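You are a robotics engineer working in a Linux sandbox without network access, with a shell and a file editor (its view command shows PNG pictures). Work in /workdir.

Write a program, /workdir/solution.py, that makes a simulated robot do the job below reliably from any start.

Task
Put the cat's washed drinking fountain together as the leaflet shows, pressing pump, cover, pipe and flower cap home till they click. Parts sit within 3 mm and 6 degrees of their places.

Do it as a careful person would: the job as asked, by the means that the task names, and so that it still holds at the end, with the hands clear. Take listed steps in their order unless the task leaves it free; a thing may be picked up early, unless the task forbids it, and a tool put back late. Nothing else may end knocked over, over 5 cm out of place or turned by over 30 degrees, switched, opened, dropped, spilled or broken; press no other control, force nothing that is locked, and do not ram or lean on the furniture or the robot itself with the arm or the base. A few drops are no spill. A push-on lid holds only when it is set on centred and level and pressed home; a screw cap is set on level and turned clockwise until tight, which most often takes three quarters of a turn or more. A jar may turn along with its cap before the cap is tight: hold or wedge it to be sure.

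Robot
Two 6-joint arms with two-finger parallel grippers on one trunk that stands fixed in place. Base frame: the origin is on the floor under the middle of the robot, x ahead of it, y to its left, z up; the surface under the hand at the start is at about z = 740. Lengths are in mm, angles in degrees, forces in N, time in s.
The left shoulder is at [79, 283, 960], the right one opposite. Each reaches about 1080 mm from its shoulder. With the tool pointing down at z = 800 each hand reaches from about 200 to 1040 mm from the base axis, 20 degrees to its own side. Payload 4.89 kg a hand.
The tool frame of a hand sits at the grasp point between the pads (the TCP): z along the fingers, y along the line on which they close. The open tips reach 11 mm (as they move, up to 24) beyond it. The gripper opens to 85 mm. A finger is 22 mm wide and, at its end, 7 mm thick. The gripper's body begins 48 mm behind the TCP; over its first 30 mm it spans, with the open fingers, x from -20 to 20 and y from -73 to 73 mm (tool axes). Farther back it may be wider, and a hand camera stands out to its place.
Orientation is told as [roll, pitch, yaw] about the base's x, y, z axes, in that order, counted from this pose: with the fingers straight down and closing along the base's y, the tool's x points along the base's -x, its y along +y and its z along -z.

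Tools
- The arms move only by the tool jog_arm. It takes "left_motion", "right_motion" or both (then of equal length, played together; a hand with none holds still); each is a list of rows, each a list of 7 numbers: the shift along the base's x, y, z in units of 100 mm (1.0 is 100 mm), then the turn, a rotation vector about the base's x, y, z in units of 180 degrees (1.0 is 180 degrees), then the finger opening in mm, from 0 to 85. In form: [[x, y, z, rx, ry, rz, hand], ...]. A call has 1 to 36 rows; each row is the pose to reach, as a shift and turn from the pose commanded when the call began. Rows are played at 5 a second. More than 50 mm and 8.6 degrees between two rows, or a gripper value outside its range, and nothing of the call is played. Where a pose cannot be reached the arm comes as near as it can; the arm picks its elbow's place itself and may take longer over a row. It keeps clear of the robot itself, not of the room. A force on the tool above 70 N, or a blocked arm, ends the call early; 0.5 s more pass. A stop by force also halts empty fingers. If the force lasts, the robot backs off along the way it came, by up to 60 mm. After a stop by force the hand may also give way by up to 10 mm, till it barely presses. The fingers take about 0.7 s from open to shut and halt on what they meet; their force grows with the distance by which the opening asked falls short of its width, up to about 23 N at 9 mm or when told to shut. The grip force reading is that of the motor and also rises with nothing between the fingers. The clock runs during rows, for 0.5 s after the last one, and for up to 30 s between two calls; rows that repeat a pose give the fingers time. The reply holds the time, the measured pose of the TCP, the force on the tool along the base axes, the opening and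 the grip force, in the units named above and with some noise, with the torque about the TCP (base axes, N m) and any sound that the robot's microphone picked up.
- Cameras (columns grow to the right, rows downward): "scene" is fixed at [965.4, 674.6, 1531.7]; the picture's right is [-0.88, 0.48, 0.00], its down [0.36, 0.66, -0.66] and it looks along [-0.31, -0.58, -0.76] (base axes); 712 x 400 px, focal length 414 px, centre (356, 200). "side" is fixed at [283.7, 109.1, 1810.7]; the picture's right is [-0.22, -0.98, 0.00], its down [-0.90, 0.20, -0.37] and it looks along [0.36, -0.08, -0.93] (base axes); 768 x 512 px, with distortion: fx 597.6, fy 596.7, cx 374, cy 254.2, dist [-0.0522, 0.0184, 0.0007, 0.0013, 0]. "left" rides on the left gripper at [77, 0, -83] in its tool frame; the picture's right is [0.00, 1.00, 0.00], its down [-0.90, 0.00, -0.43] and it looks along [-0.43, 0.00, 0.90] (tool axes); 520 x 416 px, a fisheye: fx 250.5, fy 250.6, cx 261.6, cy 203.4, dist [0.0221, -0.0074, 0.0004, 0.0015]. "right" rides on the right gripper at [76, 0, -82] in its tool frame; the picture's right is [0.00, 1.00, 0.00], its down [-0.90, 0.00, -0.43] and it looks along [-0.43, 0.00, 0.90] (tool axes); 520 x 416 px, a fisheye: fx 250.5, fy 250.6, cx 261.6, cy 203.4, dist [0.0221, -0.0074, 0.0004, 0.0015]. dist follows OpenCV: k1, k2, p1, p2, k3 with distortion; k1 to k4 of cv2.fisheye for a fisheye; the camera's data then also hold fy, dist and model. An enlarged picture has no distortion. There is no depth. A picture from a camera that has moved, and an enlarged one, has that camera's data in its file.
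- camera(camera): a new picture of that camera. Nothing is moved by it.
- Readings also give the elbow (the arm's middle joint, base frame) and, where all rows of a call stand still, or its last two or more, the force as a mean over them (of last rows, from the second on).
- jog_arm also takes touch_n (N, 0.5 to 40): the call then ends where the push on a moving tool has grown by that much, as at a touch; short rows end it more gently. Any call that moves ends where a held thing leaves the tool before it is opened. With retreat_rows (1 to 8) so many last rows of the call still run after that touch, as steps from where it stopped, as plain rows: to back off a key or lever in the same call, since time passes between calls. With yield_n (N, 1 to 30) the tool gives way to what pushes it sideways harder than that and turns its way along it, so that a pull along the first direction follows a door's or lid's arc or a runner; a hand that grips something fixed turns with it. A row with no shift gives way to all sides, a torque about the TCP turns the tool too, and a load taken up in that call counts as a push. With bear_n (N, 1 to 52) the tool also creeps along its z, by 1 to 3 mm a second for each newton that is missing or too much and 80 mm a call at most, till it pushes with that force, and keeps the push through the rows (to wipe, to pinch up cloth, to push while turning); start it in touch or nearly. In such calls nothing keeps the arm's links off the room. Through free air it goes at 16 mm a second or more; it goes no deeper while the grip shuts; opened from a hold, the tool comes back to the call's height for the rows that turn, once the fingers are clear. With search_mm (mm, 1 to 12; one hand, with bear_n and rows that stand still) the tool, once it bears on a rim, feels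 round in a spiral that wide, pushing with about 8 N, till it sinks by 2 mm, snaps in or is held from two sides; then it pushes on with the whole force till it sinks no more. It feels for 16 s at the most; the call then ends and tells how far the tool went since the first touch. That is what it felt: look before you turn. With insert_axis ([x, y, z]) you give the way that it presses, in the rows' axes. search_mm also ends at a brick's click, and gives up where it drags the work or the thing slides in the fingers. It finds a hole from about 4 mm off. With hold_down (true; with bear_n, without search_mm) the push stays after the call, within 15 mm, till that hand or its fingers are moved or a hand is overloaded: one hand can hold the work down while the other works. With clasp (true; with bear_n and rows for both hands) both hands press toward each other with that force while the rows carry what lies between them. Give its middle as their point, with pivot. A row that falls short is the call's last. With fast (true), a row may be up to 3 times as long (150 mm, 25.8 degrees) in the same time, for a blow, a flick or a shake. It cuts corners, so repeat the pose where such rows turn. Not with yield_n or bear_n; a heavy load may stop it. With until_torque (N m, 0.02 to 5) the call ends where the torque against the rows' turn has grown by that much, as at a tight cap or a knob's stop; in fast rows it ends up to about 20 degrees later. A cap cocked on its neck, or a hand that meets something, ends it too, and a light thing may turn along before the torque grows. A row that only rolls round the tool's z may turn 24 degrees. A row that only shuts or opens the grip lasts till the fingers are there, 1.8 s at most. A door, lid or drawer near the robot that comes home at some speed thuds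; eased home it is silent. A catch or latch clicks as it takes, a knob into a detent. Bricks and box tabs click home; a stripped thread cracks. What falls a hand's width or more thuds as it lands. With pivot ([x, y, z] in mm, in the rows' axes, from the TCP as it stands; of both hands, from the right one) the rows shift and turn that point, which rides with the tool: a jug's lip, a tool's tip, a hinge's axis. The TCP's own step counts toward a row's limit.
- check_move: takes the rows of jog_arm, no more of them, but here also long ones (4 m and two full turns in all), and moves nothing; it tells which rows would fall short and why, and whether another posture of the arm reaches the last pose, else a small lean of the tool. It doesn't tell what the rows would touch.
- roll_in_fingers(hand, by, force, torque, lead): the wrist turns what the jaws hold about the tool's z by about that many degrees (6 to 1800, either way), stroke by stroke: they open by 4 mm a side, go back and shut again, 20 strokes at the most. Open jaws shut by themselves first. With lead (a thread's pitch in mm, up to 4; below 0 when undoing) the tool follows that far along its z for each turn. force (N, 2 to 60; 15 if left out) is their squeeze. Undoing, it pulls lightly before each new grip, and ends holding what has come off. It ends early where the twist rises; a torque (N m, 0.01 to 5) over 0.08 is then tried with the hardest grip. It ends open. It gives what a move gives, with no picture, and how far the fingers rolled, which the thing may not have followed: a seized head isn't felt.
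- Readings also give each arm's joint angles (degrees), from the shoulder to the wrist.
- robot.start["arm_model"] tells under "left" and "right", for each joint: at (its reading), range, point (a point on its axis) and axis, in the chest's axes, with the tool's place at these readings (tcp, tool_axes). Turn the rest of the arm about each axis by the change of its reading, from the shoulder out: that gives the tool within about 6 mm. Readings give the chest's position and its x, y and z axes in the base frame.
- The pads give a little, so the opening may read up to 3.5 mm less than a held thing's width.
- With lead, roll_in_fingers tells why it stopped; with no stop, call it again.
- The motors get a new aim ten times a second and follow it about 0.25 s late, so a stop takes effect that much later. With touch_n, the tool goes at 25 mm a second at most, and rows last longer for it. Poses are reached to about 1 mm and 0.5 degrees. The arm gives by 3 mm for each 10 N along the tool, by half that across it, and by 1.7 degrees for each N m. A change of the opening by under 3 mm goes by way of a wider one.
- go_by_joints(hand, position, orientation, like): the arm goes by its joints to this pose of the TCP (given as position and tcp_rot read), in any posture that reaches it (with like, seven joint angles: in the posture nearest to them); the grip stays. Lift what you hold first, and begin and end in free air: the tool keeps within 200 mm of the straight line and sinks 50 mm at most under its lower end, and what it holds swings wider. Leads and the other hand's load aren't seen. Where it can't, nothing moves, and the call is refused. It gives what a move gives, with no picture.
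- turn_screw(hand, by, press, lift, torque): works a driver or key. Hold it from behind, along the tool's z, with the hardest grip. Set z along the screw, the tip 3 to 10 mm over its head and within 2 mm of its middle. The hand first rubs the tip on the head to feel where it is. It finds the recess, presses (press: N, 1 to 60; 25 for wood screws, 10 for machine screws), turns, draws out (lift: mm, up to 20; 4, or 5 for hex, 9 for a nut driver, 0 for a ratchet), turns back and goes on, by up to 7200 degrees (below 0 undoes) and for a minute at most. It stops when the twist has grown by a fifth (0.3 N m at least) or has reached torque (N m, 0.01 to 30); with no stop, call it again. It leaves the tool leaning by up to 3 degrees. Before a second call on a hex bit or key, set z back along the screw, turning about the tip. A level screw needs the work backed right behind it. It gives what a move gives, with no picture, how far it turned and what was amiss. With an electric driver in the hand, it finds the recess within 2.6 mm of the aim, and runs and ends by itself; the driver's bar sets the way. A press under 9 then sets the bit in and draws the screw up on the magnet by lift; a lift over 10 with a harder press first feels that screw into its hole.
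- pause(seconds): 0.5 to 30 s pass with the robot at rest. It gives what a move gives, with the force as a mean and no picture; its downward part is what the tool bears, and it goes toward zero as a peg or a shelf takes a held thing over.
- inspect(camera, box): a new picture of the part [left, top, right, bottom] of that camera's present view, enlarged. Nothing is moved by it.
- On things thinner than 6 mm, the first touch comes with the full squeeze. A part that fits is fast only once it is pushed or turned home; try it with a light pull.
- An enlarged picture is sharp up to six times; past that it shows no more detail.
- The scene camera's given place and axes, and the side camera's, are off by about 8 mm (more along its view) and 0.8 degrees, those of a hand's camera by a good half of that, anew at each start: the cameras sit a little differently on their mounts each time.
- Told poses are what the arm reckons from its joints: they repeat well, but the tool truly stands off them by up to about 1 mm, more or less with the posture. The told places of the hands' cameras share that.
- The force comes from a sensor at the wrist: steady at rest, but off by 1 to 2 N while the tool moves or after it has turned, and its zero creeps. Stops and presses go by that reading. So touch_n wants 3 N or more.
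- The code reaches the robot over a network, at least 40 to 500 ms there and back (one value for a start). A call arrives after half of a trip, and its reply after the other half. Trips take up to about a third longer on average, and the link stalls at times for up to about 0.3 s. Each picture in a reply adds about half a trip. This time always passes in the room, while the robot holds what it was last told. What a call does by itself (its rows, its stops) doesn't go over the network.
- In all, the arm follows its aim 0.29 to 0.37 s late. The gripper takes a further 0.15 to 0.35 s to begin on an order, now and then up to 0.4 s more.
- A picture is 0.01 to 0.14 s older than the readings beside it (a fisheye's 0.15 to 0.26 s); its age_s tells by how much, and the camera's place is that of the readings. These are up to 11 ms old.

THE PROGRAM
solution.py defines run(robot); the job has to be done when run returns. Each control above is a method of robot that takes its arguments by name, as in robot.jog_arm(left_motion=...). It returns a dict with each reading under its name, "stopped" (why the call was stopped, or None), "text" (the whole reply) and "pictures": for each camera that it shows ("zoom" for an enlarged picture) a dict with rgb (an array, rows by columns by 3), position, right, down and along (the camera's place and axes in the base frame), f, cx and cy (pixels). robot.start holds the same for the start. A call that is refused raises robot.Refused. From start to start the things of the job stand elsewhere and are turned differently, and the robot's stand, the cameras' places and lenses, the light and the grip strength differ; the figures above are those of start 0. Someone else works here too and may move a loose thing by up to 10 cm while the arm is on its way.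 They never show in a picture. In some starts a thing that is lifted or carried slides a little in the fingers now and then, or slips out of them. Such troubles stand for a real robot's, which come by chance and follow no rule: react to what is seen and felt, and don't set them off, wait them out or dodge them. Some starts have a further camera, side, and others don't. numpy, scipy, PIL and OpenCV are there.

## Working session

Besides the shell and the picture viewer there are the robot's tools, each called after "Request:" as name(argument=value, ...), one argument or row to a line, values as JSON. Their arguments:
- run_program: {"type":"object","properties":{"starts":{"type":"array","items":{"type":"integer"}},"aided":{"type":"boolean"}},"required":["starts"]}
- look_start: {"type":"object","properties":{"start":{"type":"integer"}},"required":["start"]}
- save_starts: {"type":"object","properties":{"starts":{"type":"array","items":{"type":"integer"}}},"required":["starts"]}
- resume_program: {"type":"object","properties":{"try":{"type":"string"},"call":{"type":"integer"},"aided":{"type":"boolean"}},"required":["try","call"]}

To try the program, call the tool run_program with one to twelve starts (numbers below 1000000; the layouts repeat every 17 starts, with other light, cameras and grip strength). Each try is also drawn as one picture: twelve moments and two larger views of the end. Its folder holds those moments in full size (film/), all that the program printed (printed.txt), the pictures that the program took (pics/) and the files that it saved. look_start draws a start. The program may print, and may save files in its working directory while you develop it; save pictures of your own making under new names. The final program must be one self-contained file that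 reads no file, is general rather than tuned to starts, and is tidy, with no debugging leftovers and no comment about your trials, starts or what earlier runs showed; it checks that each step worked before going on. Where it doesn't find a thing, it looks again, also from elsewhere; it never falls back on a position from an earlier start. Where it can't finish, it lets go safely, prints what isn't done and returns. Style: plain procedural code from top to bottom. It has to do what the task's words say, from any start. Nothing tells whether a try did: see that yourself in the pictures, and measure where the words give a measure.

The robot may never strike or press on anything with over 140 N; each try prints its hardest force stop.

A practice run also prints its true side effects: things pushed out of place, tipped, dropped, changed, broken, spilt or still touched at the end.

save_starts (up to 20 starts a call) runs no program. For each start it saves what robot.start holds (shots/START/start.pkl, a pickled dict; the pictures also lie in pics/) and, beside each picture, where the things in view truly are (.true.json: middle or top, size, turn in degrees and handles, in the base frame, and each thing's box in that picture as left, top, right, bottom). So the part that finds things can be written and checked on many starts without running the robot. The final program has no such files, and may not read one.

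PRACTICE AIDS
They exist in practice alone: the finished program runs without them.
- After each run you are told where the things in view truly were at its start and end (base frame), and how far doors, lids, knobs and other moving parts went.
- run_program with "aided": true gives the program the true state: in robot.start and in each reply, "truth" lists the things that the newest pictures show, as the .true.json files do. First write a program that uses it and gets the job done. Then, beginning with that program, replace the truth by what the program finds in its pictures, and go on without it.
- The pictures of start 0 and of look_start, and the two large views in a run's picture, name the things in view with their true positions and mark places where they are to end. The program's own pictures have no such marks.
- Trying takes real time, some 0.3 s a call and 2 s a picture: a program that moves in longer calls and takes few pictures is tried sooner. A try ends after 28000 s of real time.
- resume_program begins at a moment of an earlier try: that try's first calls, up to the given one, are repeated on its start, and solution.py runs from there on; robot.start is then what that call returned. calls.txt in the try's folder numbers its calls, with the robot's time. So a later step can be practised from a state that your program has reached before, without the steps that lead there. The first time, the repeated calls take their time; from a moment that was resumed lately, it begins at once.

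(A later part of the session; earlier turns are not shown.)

```bash
cd /workdir; cat > solution.py <<'EOF'
def show(r, label):
    print(label, r["left_position"], r["left_tcp_rot"], "width", r["left_gripper_width"], "grip", r["left_gripper_force"],
          "force", r["left_force"], r["stopped"] if "stopped" in r else None, r.get("heard"))


def run(robot):
    show(robot.start, "gripped")
    robot.inspect(camera="left", box=[170, 130, 350, 310])
    r = robot.jog_arm(left_motion=[[0, 0, z, 0, 0, 0, 0] for z in (0.033, 0.1, 0.167, 0.2, 0.2)])
    show(r, "20 up")
    robot.inspect(camera="left", box=[170, 130, 350, 310])
    robot.camera(camera="left")
EOF
grep -n "GRIPS = " -A8 src/*.py | head -30; ls runs/056_start5230/pics | head -60
```

```text
src/6_plan.py:6:GRIPS = {"motor": (39.9, 8, 22), "impeller": (21.9, 17.5, 24), "cover": (39.7, 3, 15), "sleeve": (58.7, 10, 29),
src/6_plan.py-7-         "pipe": (18, 52, 83), "tray": (27.9, 10, 18.2), "pod": (45.8, 6.5, 14.2), "lid": (29.9, 11, 25),
src/6_plan.py-8-         "collar": (26, 4, 14), "ring": (26, 4, 14), "cap": (25.9, 2.5, 11)}
src/6_plan.py-9-MOST_LEAN = 62
src/6_plan.py-10-NO_POINTS = np.zeros((0, 3))
src/6_plan.py-11-CAMERA_BOXES = np.array([[(0, -10, -135), (70, 10, -100)], [(62, -19, -116), (102, 19, -76)]])
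src/6_plan.py-12-
src/6_plan.py-13-
src/6_plan.py-14-def built(job, kind):
000_left.json
000_left.png
000_right.json
000_right.png
000_scene.json
000_scene.png
000_side.json
000_side.png
004_zoom.json
004_zoom.png
006_zoom.json
006_zoom.png
009_zoom.json
009_zoom.png
012_zoom.json
012_zoom.png
016_zoom.json
016_zoom.png
019_zoom.json
019_zoom.png
021_zoom.json
021_zoom.png
024_zoom.json
024_zoom.png
026_right.json
026_right.png
029_zoom.json
029_zoom.png
030_zoom.json
030_zoom.png
031_zoom.json
031_zoom.png
033_zoom.json
033_zoom.png
037_zoom.json
037_zoom.png
038_zoom.json
038_zoom.png
039_zoom.json
039_zoom.png
040_zoom.json
040_zoom.png
043_zoom.json
043_zoom.png
044_zoom.json
044_zoom.png
045_zoom.json
045_zoom.png
046_zoom.json
046_zoom.png
049_zoom.json
049_zoom.png
051_zoom.json
051_zoom.png
065_zoom.json
065_zoom.png
066_zoom.json
066_zoom.png
067_zoom.json
067_zoom.png
```

Request:
resume_program(
  try="056_start5230",
  call=43,
)

```text
start 5230: the program ran to its end; ended at 123 s after 4 calls; force stops 0; side effects: fountain pump is still touched; picture: runs/057_start5230/film.png
truly, at the start (base frame, mm): pump impeller middle [724.0, 247.0, 765.0], turned 155.0 degrees; foam sleeve middle [472.0, -288.0, 767.0], turned -135.0 degrees; filter tray middle [920.0, 128.0, 761.0], turned 42.0 degrees; carbon filter pod middle [607.0, 181.0, 755.0], turned 38.0 degrees; carbon filter pod middle [796.0, 345.0, 759.0], turned 115.0 degrees; carbon filter pod middle [599.0, 44.0, 759.0], turned 139.0 degrees; fountain lid middle [576.0, -166.0, 765.0], turned -135.0 degrees; leaf collar middle [1017.0, 238.0, 759.0], turned 109.0 degrees; petal ring middle [399.0, -192.0, 759.0], turned -19.0 degrees; pump motor middle [840.0, 409.0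, 761.0], turned 142.0 degrees; pump cover middle [539.0, 6.0, 765.0], turned 30.0 degrees; riser pipe middle [433.0, -83.0, 794.0], turned -135.0 degrees; flower cap middle [496.0, 78.0, 748.0], turned 156.0 degrees; fountain bowl middle [719.0, -19.0, 788.0], turned -135.0 degrees; fountain parts board middle [682.0, 18.0, 754.0], turned -135.0 degrees
truly, at the end (base frame, mm): pump impeller middle [724.0, 247.0, 765.0], turned 155.0 degrees; foam sleeve middle [472.0, -288.0, 767.0], turned -135.0 degrees; filter tray middle [920.0, 128.0, 761.0], turned 42.0 degrees; carbon filter pod middle [607.0, 181.0, 755.0], turned 38.0 degrees; carbon filter pod middle [796.0, 345.0, 759.0], turned 115.0 degrees; carbon filter pod middle [599.0, 44.0, 759.0], turned 139.0 degrees; fountain lid middle [576.0, -166.0, 765.0], turned -135.0 degrees; leaf collar middle [1017.0, 238.0, 759.0], turned 109.0 degrees; petal ring middle [399.0, -192.0, 759.0], turned -19.0 degrees; pump motor middle [840.0, 409.0, 781.0], turned 141.0 degrees; pump cover middle [539.0, 6.0, 765.0], turned 30.0 degrees; riser pipe middle [433.0, -83.0, 794.0], turned -135.0 degrees; flower cap middle [496.0, 78.0, 748.0], turned 156.0 degrees; fountain parts board middle [682.0, 18.0, 754.0], turned -135.0 degrees; fountain bowl middle [719.0, -19.0, 788.0], turned -135.0 degrees
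gripped [833.9, 414.5, 776.7] [-17.3, -27.2, -10.8] width 39.3 grip 35.9 force [-0.1, 0.2, -1.3] None None
20 up [833.7, 414.3, 796.2] [-17.3, -27.1, -10.8] width 39.3 grip 35.2 force [0.3, 0.5, -1.7] None None
```

```bash
cd /workdir; cp final_v8.py solution.py; ls runs/057_start5230/pics runs/057_start5230/film; python tools/mont.py v/m57.png 3 1.0 runs/057_start5230/pics/*zoom.png $(ls runs/057_start5230/pics/*_left.png | tail -1) 2>&1 | tail -2; grep -n "def plan_grip" -A75 src/6_plan.py
```

```text
runs/057_start5230/film:
00_0s.png
01_8s.png
02_22s.png
03_27s.png
04_36s.png
05_45s.png
06_56s.png
07_64s.png
08_70s.png
09_106s.png
10_119s.png
11_123s.png

runs/057_start5230/pics:
058_zoom.json
058_zoom.png
060_zoom.json
060_zoom.png
061_left.json
061_left.png
155:def plan_grip(job, kind, pose, seats, most_pitch):
156-    """The hand, grasp and opening with which a part is best taken and brought to one of the seats, or None."""
157-    others, plans, best = all_but(job, pose), [], np.inf
158-    round_seat = skin_of(others, seats[0][:3, 3])
159-    grips = grips_for(kind, pose, round(tilt_of(seats[0])), most_pitch)
160-    for cost, tight, hand, grip, opening in grasps_on(job, kind, pose, grips, others):
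161-        if cost >= best or len(plans) > 14:
162-            break
163-        if cost + tight < best:
164-            upright = end_over_end(kind) if kind in REVERSIBLE and grip[2, 2] > 0 else np.eye(4)
165-            roll = posture(job["arms"][hand], pose @ grip)[1]
166-            total = cost + tight + best_setting(job, hand, kind, upright @ grip, seats, roll, round_seat)[0]
167-            plans += [{"cost": total, "hand": hand, "grasp": pose @ grip, "opening": opening, "seen": pose,
168-                       "pose": pose @ upright, "rough": False}] * bool(total < np.inf)
169-            best = min(best, total)
170-    return min(plans, key=lambda plan: plan["cost"], default=None)
171-
172-
173-def plan_grab(job, kind, pose):
174-    """A rough grip across a part, whatever way it lies; good only for taking it to a clear spot. Or None."""
175-    own, near = skin_of([(kind, pose)], pose[:3, 3]), skin_of(all_but(job, pose), pose[:3, 3])
176-    middle, plans = own.mean(0), []
177-    for yaw, pitch, aside, depth in product(range(0, 360, 15), range(-45, 46, 15), (0, 6, -6), (9, 5, 1)):
178-        axes = turn([0, 0, yaw]) @ turn([0, pitch, 0]) @ DOWN_AXES
179-        x, y, _ = ((own - middle) @ axes).T
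180-        low, high = np.sort(y[abs(x - aside) < 12])[[0, -1]]
181-        width = min(high - low, 77)
182-        grasp = frame(middle + axes @ [aside, (low + high) / 2, depth - tip_reach(width)], axes)
183-        for hand in HANDS:
184-            cost = 0.5 * width + 0.2 * abs(pitch) + abs(aside) - depth + effort_of(job, hand, grasp)
185-            plans += [{"cost": cost, "hand": hand, "grasp": grasp, "opening": width + 8, "seen": pose, "pose": pose,
186-                       "rough": True}] * bool(cost < np.inf)
187-    for plan in sorted(plans, key=lambda plan: plan["cost"]):
188-        if crowding(job, plan["hand"], plan["grasp"], plan["opening"] - np.array([0, 14]), own, near) < np.inf:
189-            return plan
190-    return None
191-
192-
193-def plan_drag(job, hand, kind, pose):
194-    """The first and last tool pose with which shut fingertips on a far part's top draw it nearest. Or None."""
195-    arm, middle, others = job["arms"][hand], middle_of(kind, pose), skin_of(all_but(job, pose), pose[:3, 3])
196-    inward, skin = toward(heading(arm["base"] - middle)), carry(pose, SHAPES[kind]["skin"])
197-    top = skin[skin[:, 2] > skin[:, 2].max() - 0.5]
198-    spot = 0.7 * top[(top @ inward).argmax()] + 0.3 * top.mean(0)
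199-    walls, tips, tools, ends = np.vstack([others, job["rim"]]), box_points(hand_boxes(0)[[0, 6]], 2), [], []
200-
201-    def cost(tool):
202-        return strain(arm, tool, raised(tool)) + crowding(job, hand, tool, (0,), NO_POINTS, others)
203-
204-    def room(point):
205-        return min(np.linalg.norm((walls - point)[:, :2], axis=1).min(), SHAPES[kind]["radius"] + 3)
206-
207-    for yaw, pitch, spin in product(range(-30, 31, 10), range(34, MOST_LEAN, 4), (0, 20, -20, 180)):
208-        axes = turn([0, 0, heading(inward) + yaw]) @ turn([0, pitch, 0]) @ turn([0, 0, spin]) @ DOWN_AXES
209-        corners = tips @ axes.T
210-        tools.append(frame(spot - corners[corners[:, 2] < corners[:, 2].min() + 0.1].mean(0), axes))
211-    first = min(tools, key=cost)
212-    for way in (job["board"][:3, :3] @ toward(angle) for angle in range(0, 360, 15)):
213-        for shift in np.outer(np.arange(0, 121, 8), way):
214-            if room(middle + shift) < room(middle) - 0.5 or cost(shifted(first, shift)) == np.inf:
215-                break
216-            ends += [shifted(first, shift)] * bool(shift @ inward > 15)
217-    return (first, max(ends, key=lambda tool: tool[:3, 3] @ inward)) if ends else None
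218-
219-
220-def plan_press(job, kind):
221-    """The hand, tool pose and opening with which the fingertips come down on a built part.
222-
223-    They come down shut, but on the cover they stand astride its nozzle, and lean away from the pipe.
224-    """
225-    pose, opening, height = built(job, kind), 0, SHAPES[kind]["height"]
226-    if kind == "cover":
227-        opening, height = 23, 15.9
228-    leaning = kind == "cover" and built(job, "pipe") is not None
229-    others = skin_of(all_but(job, pose), pose[:3, 3])
230-    options = []
```

View /workdir/v/m57.png

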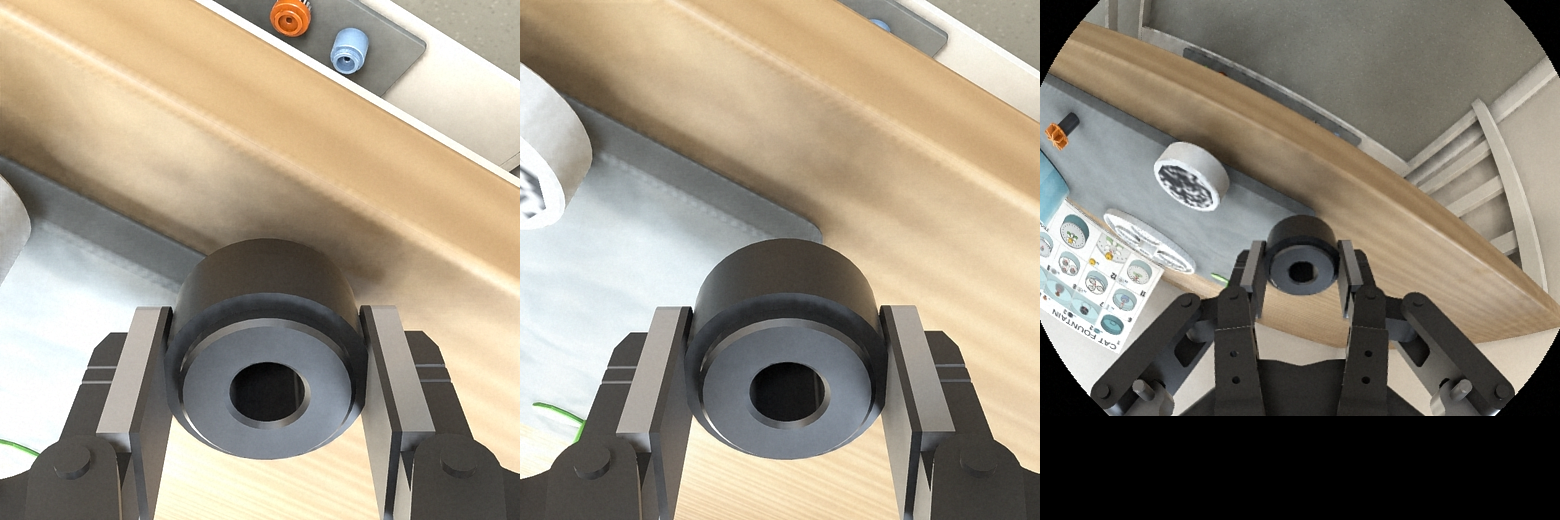

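```bash
cd /workdir; cmp solution.py final_v8.py && echo "solution.py is the final build"
```

```text
solution.py is the final build
```

Request:
run_program(
  starts=[51000,61201,71402,81604,91805,102008,204010,306012,408013,510014,612011,714007],
)

```text
start 51000: the program ran to its end; ended at 969 s after 612 calls; force stops 0; side effects: none; picture: runs/058_start51000/film.png
truly, at the start (base frame, mm): pump impeller middle [651.0, 184.0, 765.0], turned 81.0 degrees; foam sleeve middle [440.0, -43.0, 767.0], turned -100.0 degrees; filter tray middle [858.0, 95.0, 761.0], turned 159.0 degrees; carbon filter pod middle [677.0, 252.0, 755.0], turned 39.0 degrees; carbon filter pod middle [839.0, 392.0, 747.0], turned -130.0 degrees; carbon filter pod middle [325.0, -157.0, 759.0], turned 143.0 degrees; fountain lid middle [541.0, -202.0, 765.0], turned -135.0 degrees; leaf collar middle [916.0, 287.0, 756.0], turned 65.0 degrees; petal ring middle [399.0, -277.0, 759.0], turned -99.0 degrees; pump motor middle [711.0, 162.0, 765.0], turned -83.0 degrees; pump cover middle [536.0, 102.0, 762.0], turned 146.0 degrees; riser pipe middle [398.0, -119.0, 794.0], turned -135.0 degrees; flower cap middle [618.0, 130.0, 760.0], turned 47.0 degrees; fountain bowl middle [684.0, -55.0, 788.0], turned -135.0 degrees; fountain parts board middle [647.0, -18.0, 754.0], turned -135.0 degrees
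truly, at the end (base frame, mm): pump impeller middle [683.0, -55.0, 779.0], turned 82.0 degrees; foam sleeve middle [684.0, -55.0, 777.0], turned -85.0 degrees; filter tray middle [684.0, -55.0, 813.0], turned 105.0 degrees; carbon filter pod middle [695.0, -10.0, 814.0], turned -53.0 degrees; carbon filter pod middle [640.0, -66.0, 814.0], turned -160.0 degrees; carbon filter pod middle [716.0, -87.0, 814.0], turned 173.0 degrees; fountain lid middle [684.0, -55.0, 831.0], turned -136.0 degrees; leaf collar middle [682.0, -47.0, 851.0], turned 106.0 degrees; petal ring middle [683.0, -55.0, 865.0], turned -76.0 degrees; pump motor middle [684.0, -55.0, 771.0], turned -97.0 degrees; pump cover middle [684.0, -55.0, 794.0], turned 123.0 degrees; riser pipe middle [684.0, -55.0, 838.0], turned -120.0 degrees; flower cap middle [684.0, -55.0, 881.0], turned 32.0 degrees
Setback: the tray isn't where it was
The fountain is put together.

start 61201: the program ran to its end; ended at 1104 s after 647 calls; force stops 0; side effects: none; picture: runs/058_start61201/film.png
truly, at the start (base frame, mm): pump impeller middle [666.0, 35.0, 765.0], turned 16.0 degrees; foam sleeve middle [590.0, -3.0, 767.0], turned -16.0 degrees; filter tray middle [861.0, -19.0, 761.0], turned -135.0 degrees; carbon filter pod middle [1010.0, 163.0, 747.0], turned 126.0 degrees; carbon filter pod middle [910.0, 214.0, 758.0], turned -48.0 degrees; carbon filter pod middle [389.0, -205.0, 759.0], turned 43.0 degrees; fountain lid middle [590.0, -303.0, 765.0], turned -40.0 degrees; leaf collar middle [713.0, 129.0, 759.0], turned 78.0 degrees; petal ring middle [412.0, -376.0, 759.0], turned -114.0 degrees; pump motor middle [854.0, 282.0, 759.0], turned -20.0 degrees; pump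 cover middle [434.0, -137.0, 761.0], turned 67.0 degrees; riser pipe middle [433.0, -225.0, 794.0], turned -135.0 degrees; flower cap middle [769.0, 195.0, 754.0], turned 151.0 degrees; fountain bowl middle [719.0, -161.0, 788.0], turned -135.0 degrees; fountain parts board middle [682.0, -124.0, 754.0], turned -135.0 degrees; cat fountain leaflet middle [936.0, -294.0, 873.0], turned -136.0 degrees
truly, at the end (base frame, mm): pump impeller middle [719.0, -160.0, 779.0], turned 2.0 degrees; foam sleeve middle [720.0, -161.0, 777.0], turned -30.0 degrees; filter tray middle [720.0, -161.0, 813.0], turned -135.0 degrees; carbon filter pod middle [753.0, -193.0, 814.0], turned 81.0 degrees; carbon filter pod middle [733.0, -116.0, 814.0], turned -126.0 degrees; carbon filter pod middle [676.0, -172.0, 814.0], turned 44.0 degrees; fountain lid middle [720.0, -160.0, 831.0], turned -29.0 degrees; leaf collar middle [717.0, -153.0, 851.0], turned 106.0 degrees; petal ring middle [719.0, -161.0, 865.0], turned -76.0 degrees; pump motor middle [719.0, -161.0, 771.0], turned -76.0 degrees; pump cover middle [719.0, -161.0, 794.0], turned 99.0 degrees; riser pipe middle [719.0, -161.0, 838.0], turned -135.0 degrees; flower cap middle [720.0, -160.0, 881.0], turned -111.0 degrees
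Setback: the motor wasn't found
The fountain is put together.

start 71402: the program ran to its end; ended at 1039 s after 577 calls; force stops 0; side effects: none; picture: runs/058_start71402/film.png
truly, at the start (base frame, mm): pump impeller middle [853.0, 288.0, 753.0], turned 145.0 degrees; foam sleeve middle [463.0, -76.0, 767.0], turned 68.0 degrees; filter tray middle [825.0, 16.0, 761.0], turned -135.0 degrees; carbon filter pod middle [781.0, 212.0, 759.0], turned 139.0 degrees; carbon filter pod middle [987.0, 186.0, 747.0], turned -168.0 degrees; carbon filter pod middle [315.0, -224.0, 759.0], turned 71.0 degrees; fountain lid middle [541.0, -272.0, 765.0], turned -135.0 degrees; leaf collar middle [886.0, 215.0, 759.0], turned 137.0 degrees; petal ring middle [437.0, -399.0, 759.0], turned -164.0 degrees; pump motor middle [682.0, 136.0, 765.0], turned 50.0 degrees; pump cover middle [520.0, -23.0, 765.0], turned 117.0 degrees; riser pipe middle [398.0, -189.0, 794.0], turned -135.0 degrees; flower cap middle [565.0, 46.0, 760.0], turned -58.0 degrees; fountain bowl middle [684.0, -125.0, 788.0], turned -135.0 degrees; fountain parts board middle [647.0, -89.0, 754.0], turned -135.0 degrees; cat fountain leaflet middle [945.0, -275.0, 873.0], turned -124.0 degrees
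truly, at the end (base frame, mm): pump impeller middle [684.0, -125.0, 779.0], turned 118.0 degrees; foam sleeve middle [684.0, -125.0, 777.0], turned 83.0 degrees; filter tray middle [684.0, -125.0, 813.0], turned -135.0 degrees; carbon filter pod middle [639.0, -138.0, 814.0], turned 124.0 degrees; carbon filter pod middle [695.0, -81.0, 814.0], turned 133.0 degrees; carbon filter pod middle [716.0, -158.0, 814.0], turned 147.0 degrees; fountain lid middle [685.0, -125.0, 831.0], turned -120.0 degrees; leaf collar middle [682.0, -117.0, 851.0], turned 105.0 degrees; petal ring middle [684.0, -125.0, 865.0], turned -135.0 degrees; pump motor middle [684.0, -125.0, 771.0], turned 35.0 degrees; pump cover middle [684.0, -125.0, 794.0], turned 118.0 degrees; riser pipe middle [684.0, -125.0, 838.0], turned -120.0 degrees; flower cap middle [684.0, -125.0, 881.0], turned -87.0 degrees
The fountain is put together.

start 81604: the program ran to its end; ended at 964 s after 645 calls; force stops 0; side effects: none; picture: runs/058_start81604/film.png
truly, at the start (base frame, mm): pump impeller middle [519.0, -57.0, 753.0], turned 144.0 degrees; foam sleeve middle [496.0, -425.0, 767.0], turned -153.0 degrees; filter tray middle [861.0, -19.0, 761.0], turned -135.0 degrees; carbon filter pod middle [661.0, 32.0, 759.0], turned 83.0 degrees; carbon filter pod middle [976.0, 89.0, 759.0], turned 47.0 degrees; carbon filter pod middle [314.0, -288.0, 759.0], turned -43.0 degrees; fountain lid middle [549.0, -284.0, 765.0], turned -134.0 degrees; leaf collar middle [913.0, 236.0, 753.0], turned 92.0 degrees; petal ring middle [428.0, -367.0, 759.0], turned -135.0 degrees; pump motor middle [809.0, 126.0, 765.0], turned 145.0 degrees; pump cover middle [575.0, 6.0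, 761.0], turned -25.0 degrees; riser pipe middle [433.0, -225.0, 794.0], turned -135.0 degrees; flower cap middle [493.0, -169.0, 760.0], turned -142.0 degrees; cat fountain leaflet middle [817.0, -407.0, 873.0], turned -131.0 degrees; fountain bowl middle [719.0, -161.0, 788.0], turned -135.0 degrees; fountain parts board middle [682.0, -124.0, 754.0], turned -135.0 degrees
truly, at the end (base frame, mm): pump impeller middle [719.0, -160.0, 779.0], turned 150.0 degrees; foam sleeve middle [720.0, -161.0, 777.0], turned -122.0 degrees; filter tray middle [720.0, -161.0, 813.0], turned -135.0 degrees; carbon filter pod middle [676.0, -173.0, 814.0], turned 70.0 degrees; carbon filter pod middle [753.0, -193.0, 814.0], turned -14.0 degrees; carbon filter pod middle [732.0, -117.0, 814.0], turned -14.0 degrees; fountain lid middle [720.0, -160.0, 831.0], turned -120.0 degrees; leaf collar middle [716.0, -153.0, 851.0], turned 105.0 degrees; petal ring middle [719.0, -161.0, 865.0], turned -135.0 degrees; pump motor middle [719.0, -160.0, 771.0], turned 130.0 degrees; pump cover middle [719.0, -160.0, 794.0], turned 108.0 degrees; riser pipe middle [719.0, -160.0, 838.0], turned -135.0 degrees; flower cap middle [719.0, -161.0, 881.0], turned -172.0 degrees
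Setback: the left arm was stopped: stopped in row 10 (left hand): the held thing left the tool; the commanded pose is now the measured one
Setback: there is no way to grip the collar
The fountain is put together.

start 91805: the program ran to its end; ended at 961 s after 627 calls; force stops 0; side effects: none; picture: runs/058_start91805/film.png
truly, at the start (base frame, mm): pump impeller middle [672.0, 105.0, 753.0], turned -154.0 degrees; foam sleeve middle [635.0, 18.0, 767.0], turned -52.0 degrees; filter tray middle [835.0, -12.0, 761.0], turned 53.0 degrees; carbon filter pod middle [904.0, 221.0, 758.0], turned -160.0 degrees; carbon filter pod middle [965.0, 78.0, 759.0], turned -53.0 degrees; carbon filter pod middle [344.0, -325.0, 759.0], turned -24.0 degrees; fountain lid middle [607.0, -332.0, 765.0], turned 132.0 degrees; leaf collar middle [1010.0, 174.0, 747.0], turned 93.0 degrees; petal ring middle [474.0, -430.0, 759.0], turned 51.0 degrees; pump motor middle [576.0, -64.0, 765.0], turned -112.0 degrees; pump cover middle [489.0, -66.0, 753.0], turned 66.0 degrees; riser pipe middle [433.0, -225.0, 794.0], turned -135.0 degrees; flower cap middle [527.0, -190.0, 760.0], turned -8.0 degrees; fountain bowl middle [719.0, -161.0, 788.0], turned -135.0 degrees; cat fountain leaflet middle [895.0, -369.0, 873.0], turned -127.0 degrees; fountain parts board middle [682.0, -124.0, 754.0], turned -135.0 degrees
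truly, at the end (base frame, mm): pump impeller middle [719.0, -160.0, 779.0], turned -166.0 degrees; foam sleeve middle [719.0, -161.0, 777.0], turned -67.0 degrees; filter tray middle [719.0, -161.0, 813.0], turned 105.0 degrees; carbon filter pod middle [731.0, -117.0, 814.0], turned 114.0 degrees; carbon filter pod middle [752.0, -193.0, 814.0], turned -111.0 degrees; carbon filter pod middle [675.0, -173.0, 814.0], turned -24.0 degrees; fountain lid middle [720.0, -161.0, 831.0], turned 135.0 degrees; leaf collar middle [717.0, -153.0, 851.0], turned 105.0 degrees; petal ring middle [720.0, -161.0, 865.0], turned 105.0 degrees; pump motor middle [719.0, -161.0, 771.0], turned -112.0 degrees; pump cover middle [719.0, -161.0, 794.0], turned 81.0 degrees; riser pipe middle [719.0, -161.0, 838.0], turned -135.0 degrees; flower cap middle [719.0, -161.0, 881.0], turned -7.0 degrees
Setback: the fingers missed the tray
The fountain is put together.

start 102008: the program ran to its end; ended at 991 s after 590 calls; force stops 0; side effects: none; picture: runs/058_start102008/film.png
truly, at the start (base frame, mm): pump impeller middle [494.0, 17.0, 753.0], turned 149.0 degrees; foam sleeve middle [452.0, -392.0, 767.0], turned -10.0 degrees; filter tray middle [923.0, 52.0, 761.0], turned -42.0 degrees; carbon filter pod middle [846.0, 233.0, 759.0], turned -68.0 degrees; carbon filter pod middle [748.0, 161.0, 759.0], turned -135.0 degrees; carbon filter pod middle [317.0, -214.0, 759.0], turned -17.0 degrees; fountain lid middle [541.0, -272.0, 765.0], turned -135.0 degrees; leaf collar middle [959.0, 212.0, 751.0], turned 124.0 degrees; petal ring middle [454.0, -123.0, 759.0], turned 170.0 degrees; pump motor middle [701.0, 88.0, 765.0], turned -1.0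 degrees; pump cover middle [514.0, -73.0, 765.0], turned -135.0 degrees; riser pipe middle [398.0, -189.0, 794.0], turned -135.0 degrees; flower cap middle [814.0, 166.0, 760.0], turned -39.0 degrees; fountain bowl middle [684.0, -125.0, 788.0], turned -135.0 degrees; fountain parts board middle [647.0, -89.0, 754.0], turned -135.0 degrees; cat fountain leaflet middle [838.0, -351.0, 873.0], turned -147.0 degrees
truly, at the end (base frame, mm): pump impeller middle [684.0, -125.0, 779.0], turned 140.0 degrees; foam sleeve middle [684.0, -125.0, 777.0], turned 19.0 degrees; filter tray middle [684.0, -125.0, 813.0], turned -15.0 degrees; carbon filter pod middle [696.0, -80.0, 814.0], turned -114.0 degrees; carbon filter pod middle [640.0, -137.0, 814.0], turned -135.0 degrees; carbon filter pod middle [716.0, -157.0, 814.0], turned 29.0 degrees; fountain lid middle [684.0, -125.0, 831.0], turned -120.0 degrees; leaf collar middle [681.0, -116.0, 851.0], turned 104.0 degrees; petal ring middle [684.0, -125.0, 865.0], turned 165.0 degrees; pump motor middle [684.0, -125.0, 771.0], turned -16.0 degrees; pump cover middle [684.0, -125.0, 794.0], turned -120.0 degrees; riser pipe middle [684.0, -125.0, 838.0], turned -135.0 degrees; flower cap middle [684.0, -125.0, 881.0], turned -68.0 degrees
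The fountain is put together.

start 204010: the program ran to its end; ended at 901 s after 599 calls; force stops 0; side effects: none; picture: runs/058_start204010/film.png
truly, at the start (base frame, mm): pump impeller middle [777.0, 273.0, 753.0], turned 45.0 degrees; foam sleeve middle [428.0, -145.0, 767.0], turned -49.0 degrees; filter tray middle [843.0, 38.0, 761.0], turned 125.0 degrees; carbon filter pod middle [805.0, 187.0, 759.0], turned 32.0 degrees; carbon filter pod middle [712.0, 160.0, 759.0], turned -168.0 degrees; carbon filter pod middle [337.0, -267.0, 759.0], turned 133.0 degrees; fountain lid middle [541.0, -272.0, 765.0], turned -135.0 degrees; leaf collar middle [947.0, 181.0, 757.0], turned -34.0 degrees; petal ring middle [392.0, -332.0, 759.0], turned -135.0 degrees; pump motor middle [649.0, 119.0, 765.0], turned 142.0 degrees; pump cover middle [529.0, -105.0, 765.0], turned 106.0 degrees; riser pipe middle [398.0, -189.0, 794.0], turned -135.0 degrees; flower cap middle [735.0, 238.0, 748.0], turned 15.0 degrees; fountain bowl middle [684.0, -125.0, 788.0], turned -135.0 degrees; fountain parts board middle [647.0, -89.0, 754.0], turned -135.0 degrees; cat fountain leaflet middle [842.0, -377.0, 873.0], turned -151.0 degrees
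truly, at the end (base frame, mm): pump impeller middle [684.0, -125.0, 779.0], turned 15.0 degrees; foam sleeve middle [684.0, -124.0, 777.0], turned -3.0 degrees; filter tray middle [684.0, -125.0, 813.0], turned 105.0 degrees; carbon filter pod middle [696.0, -80.0, 814.0], turned -42.0 degrees; carbon filter pod middle [640.0, -137.0, 814.0], turned -168.0 degrees; carbon filter pod middle [716.0, -158.0, 814.0], turned -122.0 degrees; fountain lid middle [685.0, -125.0, 831.0], turned -120.0 degrees; leaf collar middle [692.0, -127.0, 851.0], turned -15.0 degrees; petal ring middle [684.0, -126.0, 865.0], turned -77.0 degrees; pump motor middle [684.0, -125.0, 771.0], turned 126.0 degrees; pump cover middle [684.0, -125.0, 794.0], turned 106.0 degrees; riser pipe middle [684.0, -125.0, 838.0], turned -120.0 degrees; flower cap middle [684.0, -125.0, 881.0], turned 27.0 degrees
Setback: the collar isn't in its place
The fountain is put together.

start 306012: the program ran to its end; ended at 959 s after 575 calls; force stops 0; side effects: none; picture: runs/058_start306012/film.png
truly, at the start (base frame, mm): pump impeller middle [590.0, -30.0, 753.0], turned 172.0 degrees; foam sleeve middle [459.0, -216.0, 767.0], turned 159.0 degrees; filter tray middle [861.0, -90.0, 761.0], turned -135.0 degrees; carbon filter pod middle [965.0, 136.0, 747.0], turned 46.0 degrees; carbon filter pod middle [745.0, 94.0, 758.0], turned 79.0 degrees; carbon filter pod middle [339.0, -368.0, 759.0], turned -121.0 degrees; fountain lid middle [576.0, -378.0, 765.0], turned -135.0 degrees; leaf collar middle [883.0, 115.0, 759.0], turned 51.0 degrees; petal ring middle [469.0, -468.0, 759.0], turned -43.0 degrees; pump motor middle [704.0, 35.0, 765.0], turned -12.0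 degrees; pump cover middle [646.0, -86.0, 765.0], turned 91.0 degrees; riser pipe middle [433.0, -295.0, 794.0], turned -135.0 degrees; flower cap middle [589.0, -105.0, 760.0], turned 48.0 degrees; fountain bowl middle [719.0, -231.0, 788.0], turned -135.0 degrees; fountain parts board middle [682.0, -195.0, 754.0], turned -135.0 degrees
truly, at the end (base frame, mm): pump impeller middle [719.0, -231.0, 779.0], turned 148.0 degrees; foam sleeve middle [719.0, -231.0, 777.0], turned 144.0 degrees; filter tray middle [719.0, -231.0, 813.0], turned -135.0 degrees; carbon filter pod middle [732.0, -187.0, 814.0], turned -17.0 degrees; carbon filter pod middle [752.0, -265.0, 814.0], turned 53.0 degrees; carbon filter pod middle [676.0, -243.0, 814.0], turned -105.0 degrees; fountain lid middle [720.0, -232.0, 831.0], turned -120.0 degrees; leaf collar middle [726.0, -233.0, 851.0], turned -14.0 degrees; petal ring middle [719.0, -231.0, 865.0], turned -15.0 degrees; pump motor middle [719.0, -231.0, 771.0], turned -42.0 degrees; pump cover middle [719.0, -231.0, 794.0], turned 83.0 degrees; riser pipe middle [719.0, -231.0, 838.0], turned -123.0 degrees; flower cap middle [719.0, -231.0, 881.0], turned 46.0 degrees
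The fountain is put together.

start 408013: the program ran to its end; ended at 942 s after 579 calls; force stops 0; side effects: none; picture: runs/058_start408013/film.png
truly, at the start (base frame, mm): pump impeller middle [596.0, -94.0, 765.0], turned -46.0 degrees; foam sleeve middle [479.0, -189.0, 767.0], turned -154.0 degrees; filter tray middle [849.0, -26.0, 761.0], turned 48.0 degrees; carbon filter pod middle [996.0, 51.0, 759.0], turned -146.0 degrees; carbon filter pod middle [709.0, 25.0, 759.0], turned 72.0 degrees; carbon filter pod middle [363.0, -256.0, 759.0], turned 5.0 degrees; fountain lid middle [576.0, -308.0, 765.0], turned -135.0 degrees; leaf collar middle [862.0, 279.0, 754.0], turned 97.0 degrees; petal ring middle [423.0, -401.0, 759.0], turned -177.0 degrees; pump motor middle [915.0, 133.0, 765.0], turned -29.0 degrees; pump cover middle [591.0, 30.0, 759.0], turned -159.0 degrees; riser pipe middle [433.0, -225.0, 794.0], turned -135.0 degrees; flower cap middle [652.0, 78.0, 754.0], turned -56.0 degrees; fountain bowl middle [719.0, -161.0, 788.0], turned -135.0 degrees; cat fountain leaflet middle [880.0, -390.0, 873.0], turned -125.0 degrees; fountain parts board middle [682.0, -124.0, 754.0], turned -135.0 degrees
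truly, at the end (base frame, mm): pump impeller middle [718.0, -161.0, 779.0], turned -43.0 degrees; foam sleeve middle [719.0, -161.0, 777.0], turned -154.0 degrees; filter tray middle [720.0, -161.0, 813.0], turned -15.0 degrees; carbon filter pod middle [753.0, -194.0, 814.0], turned 155.0 degrees; carbon filter pod middle [675.0, -172.0, 814.0], turned 57.0 degrees; carbon filter pod middle [731.0, -117.0, 814.0], turned 21.0 degrees; fountain lid middle [720.0, -161.0, 831.0], turned -120.0 degrees; leaf collar middle [726.0, -163.0, 851.0], turned -15.0 degrees; petal ring middle [719.0, -161.0, 865.0], turned -135.0 degrees; pump motor middle [719.0, -161.0, 771.0], turned -44.0 degrees; pump cover middle [719.0, -161.0, 794.0], turned -159.0 degrees; riser pipe middle [719.0, -161.0, 838.0], turned -135.0 degrees; flower cap middle [719.0, -161.0, 881.0], turned -9.0 degrees
The fountain is put together.

start 510014: the program ran to its end; ended at 974 s after 594 calls; force stops 0; side effects: none; picture: runs/058_start510014/film.png
truly, at the start (base frame, mm): pump impeller middle [735.0, 142.0, 765.0], turned 62.0 degrees; foam sleeve middle [504.0, -121.0, 767.0], turned 49.0 degrees; filter tray middle [825.0, -55.0, 761.0], turned -135.0 degrees; carbon filter pod middle [899.0, 182.0, 747.0], turned -48.0 degrees; carbon filter pod middle [695.0, 46.0, 759.0], turned 41.0 degrees; carbon filter pod middle [270.0, -328.0, 759.0], turned 178.0 degrees; fountain lid middle [541.0, -343.0, 765.0], turned -135.0 degrees; leaf collar middle [936.0, 50.0, 759.0], turned -141.0 degrees; petal ring middle [382.0, -431.0, 759.0], turned 178.0 degrees; pump motor middle [759.0, 203.0, 758.0], turned -83.0 degrees; pump cover middle [559.0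, -10.0, 761.0], turned 26.0 degrees; riser pipe middle [398.0, -260.0, 794.0], turned -135.0 degrees; flower cap middle [600.0, 42.0, 748.0], turned -58.0 degrees; fountain bowl middle [684.0, -196.0, 788.0], turned -135.0 degrees; fountain parts board middle [647.0, -159.0, 754.0], turned -135.0 degrees
truly, at the end (base frame, mm): pump impeller middle [684.0, -195.0, 779.0], turned 32.0 degrees; foam sleeve middle [684.0, -196.0, 777.0], turned 49.0 degrees; filter tray middle [684.0, -196.0, 813.0], turned -135.0 degrees; carbon filter pod middle [696.0, -152.0, 814.0], turned -168.0 degrees; carbon filter pod middle [640.0, -208.0, 814.0], turned 26.0 degrees; carbon filter pod middle [716.0, -229.0, 814.0], turned 149.0 degrees; fountain lid middle [685.0, -196.0, 831.0], turned -120.0 degrees; leaf collar middle [678.0, -201.0, 851.0], turned -135.0 degrees; petal ring middle [684.0, -196.0, 865.0], turned 166.0 degrees; pump motor middle [684.0, -196.0, 771.0], turned -111.0 degrees; pump cover middle [684.0, -196.0, 794.0], turned 168.0 degrees; riser pipe middle [684.0, -196.0, 838.0], turned -120.0 degrees; flower cap middle [684.0, -196.0, 881.0], turned -76.0 degrees
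The fountain is put together.

start 612011: the program ran to its end; ended at 934 s after 576 calls; force stops 0; side effects: none; picture: runs/058_start612011/film.png
truly, at the start (base frame, mm): pump impeller middle [724.0, 247.0, 765.0], turned 155.0 degrees; foam sleeve middle [472.0, -288.0, 767.0], turned -135.0 degrees; filter tray middle [920.0, 128.0, 761.0], turned 42.0 degrees; carbon filter pod middle [607.0, 181.0, 755.0], turned 38.0 degrees; carbon filter pod middle [796.0, 345.0, 759.0], turned 115.0 degrees; carbon filter pod middle [599.0, 44.0, 759.0], turned 139.0 degrees; fountain lid middle [576.0, -166.0, 765.0], turned -135.0 degrees; leaf collar middle [1017.0, 238.0, 759.0], turned 109.0 degrees; petal ring middle [399.0, -192.0, 759.0], turned -19.0 degrees; pump motor middle [840.0, 409.0, 761.0], turned 142.0 degrees; pump cover middle [539.0, 6.0, 765.0], turned 30.0 degrees; riser pipe middle [433.0, -83.0, 794.0], turned -135.0 degrees; flower cap middle [496.0, 78.0, 748.0], turned 156.0 degrees; fountain bowl middle [719.0, -19.0, 788.0], turned -135.0 degrees; fountain parts board middle [682.0, 18.0, 754.0], turned -135.0 degrees
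truly, at the end (base frame, mm): pump impeller middle [718.0, -19.0, 779.0], turned 137.0 degrees; foam sleeve middle [719.0, -18.0, 777.0], turned -119.0 degrees; filter tray middle [719.0, -19.0, 813.0], turned -15.0 degrees; carbon filter pod middle [731.0, 26.0, 814.0], turned -24.0 degrees; carbon filter pod middle [751.0, -52.0, 814.0], turned 86.0 degrees; carbon filter pod middle [674.0, -31.0, 814.0], turned 140.0 degrees; fountain lid middle [719.0, -20.0, 831.0], turned -135.0 degrees; leaf collar middle [716.0, -12.0, 851.0], turned 109.0 degrees; petal ring middle [719.0, -20.0, 865.0], turned -14.0 degrees; pump motor middle [719.0, -19.0, 771.0], turned 126.0 degrees; pump cover middle [719.0, -19.0, 794.0], turned 30.0 degrees; riser pipe middle [719.0, -19.0, 838.0], turned -120.0 degrees; flower cap middle [719.0, -20.0, 881.0], turned 142.0 degrees
The fountain is put together.

start 714007: the program ran to its end; ended at 1025 s after 616 calls; force stops 0; side effects: none; picture: runs/058_start714007/film.png
truly, at the start (base frame, mm): pump impeller middle [603.0, 36.0, 749.0], turned 65.0 degrees; foam sleeve middle [481.0, -115.0, 767.0], turned 159.0 degrees; filter tray middle [790.0, -90.0, 761.0], turned -135.0 degrees; carbon filter pod middle [689.0, -1.0, 759.0], turned -163.0 degrees; carbon filter pod middle [585.0, -76.0, 759.0], turned 152.0 degrees; carbon filter pod middle [332.0, -405.0, 759.0], turned -159.0 degrees; fountain lid middle [506.0, -378.0, 765.0], turned -135.0 degrees; leaf collar middle [912.0, 4.0, 759.0], turned -75.0 degrees; petal ring middle [404.0, -510.0, 759.0], turned 34.0 degrees; pump motor middle [841.0, 85.0, 765.0], turned -117.0 degrees; pump cover middle [231.0, -323.0, 753.0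], turned -60.0 degrees; riser pipe middle [362.0, -295.0, 794.0], turned -135.0 degrees; flower cap middle [548.0, -155.0, 760.0], turned 142.0 degrees; fountain bowl middle [648.0, -231.0, 788.0], turned -135.0 degrees; cat fountain leaflet middle [817.0, -451.0, 873.0], turned -134.0 degrees; fountain parts board middle [612.0, -195.0, 754.0], turned -135.0 degrees
truly, at the end (base frame, mm): pump impeller middle [648.0, -231.0, 779.0], turned 27.0 degrees; foam sleeve middle [649.0, -231.0, 777.0], turned 144.0 degrees; filter tray middle [649.0, -231.0, 813.0], turned -135.0 degrees; carbon filter pod middle [682.0, -264.0, 814.0], turned 152.0 degrees; carbon filter pod middle [605.0, -243.0, 814.0], turned 137.0 degrees; carbon filter pod middle [661.0, -186.0, 814.0], turned -99.0 degrees; fountain lid middle [649.0, -231.0, 831.0], turned -120.0 degrees; leaf collar middle [642.0, -237.0, 851.0], turned -135.0 degrees; petal ring middle [649.0, -232.0, 865.0], turned 42.0 degrees; pump motor middle [648.0, -231.0, 771.0], turned -147.0 degrees; pump cover middle [648.0, -231.0, 794.0], turned -45.0 degrees; riser pipe middle [648.0, -231.0, 838.0], turned -135.0 degrees; flower cap middle [648.0, -231.0, 881.0], turned 172.0 degrees
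Setback: there is no way to grip the collar
The fountain is put together.
```

```bash
cd /workdir; cmp solution.py final_v8.py && echo "solution.py is the final build"; for d in runs/058_*; do cmp -s $d/solution.py solution.py && echo -n "same "; done; echo; ls runs/058_start714007/film; for d in runs/058_*; do echo "$d: $(tr '\n' '|' < $d/printed.txt)"; done
```

```text
solution.py is the final build
same same same same same same same same same same same same 
00_0s.png
01_32s.png
02_108s.png
03_152s.png
04_190s.png
05_268s.png
06_334s.png
07_462s.png
08_570s.png
09_708s.png
10_967s.png
11_1025s.png
runs/058_start102008: The fountain is put together.|
runs/058_start204010: Setback: the collar isn't in its place|The fountain is put together.|
runs/058_start306012: The fountain is put together.|
runs/058_start408013: The fountain is put together.|
runs/058_start51000: Setback: the tray isn't where it was|The fountain is put together.|
runs/058_start510014: The fountain is put together.|
runs/058_start61201: Setback: the motor wasn't found|The fountain is put together.|
runs/058_start612011: The fountain is put together.|
runs/058_start714007: Setback: there is no way to grip the collar|The fountain is put together.|
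runs/058_start71402: The fountain is put together.|
runs/058_start81604: Setback: the left arm was stopped: stopped in row 10 (left hand): the held thing left the tool; the commanded pose is now the measured one|Setback: there is no way to grip the collar|The fountain is put together.|
runs/058_start91805: Setback: the fingers missed the tray|The fountain is put together.|
```

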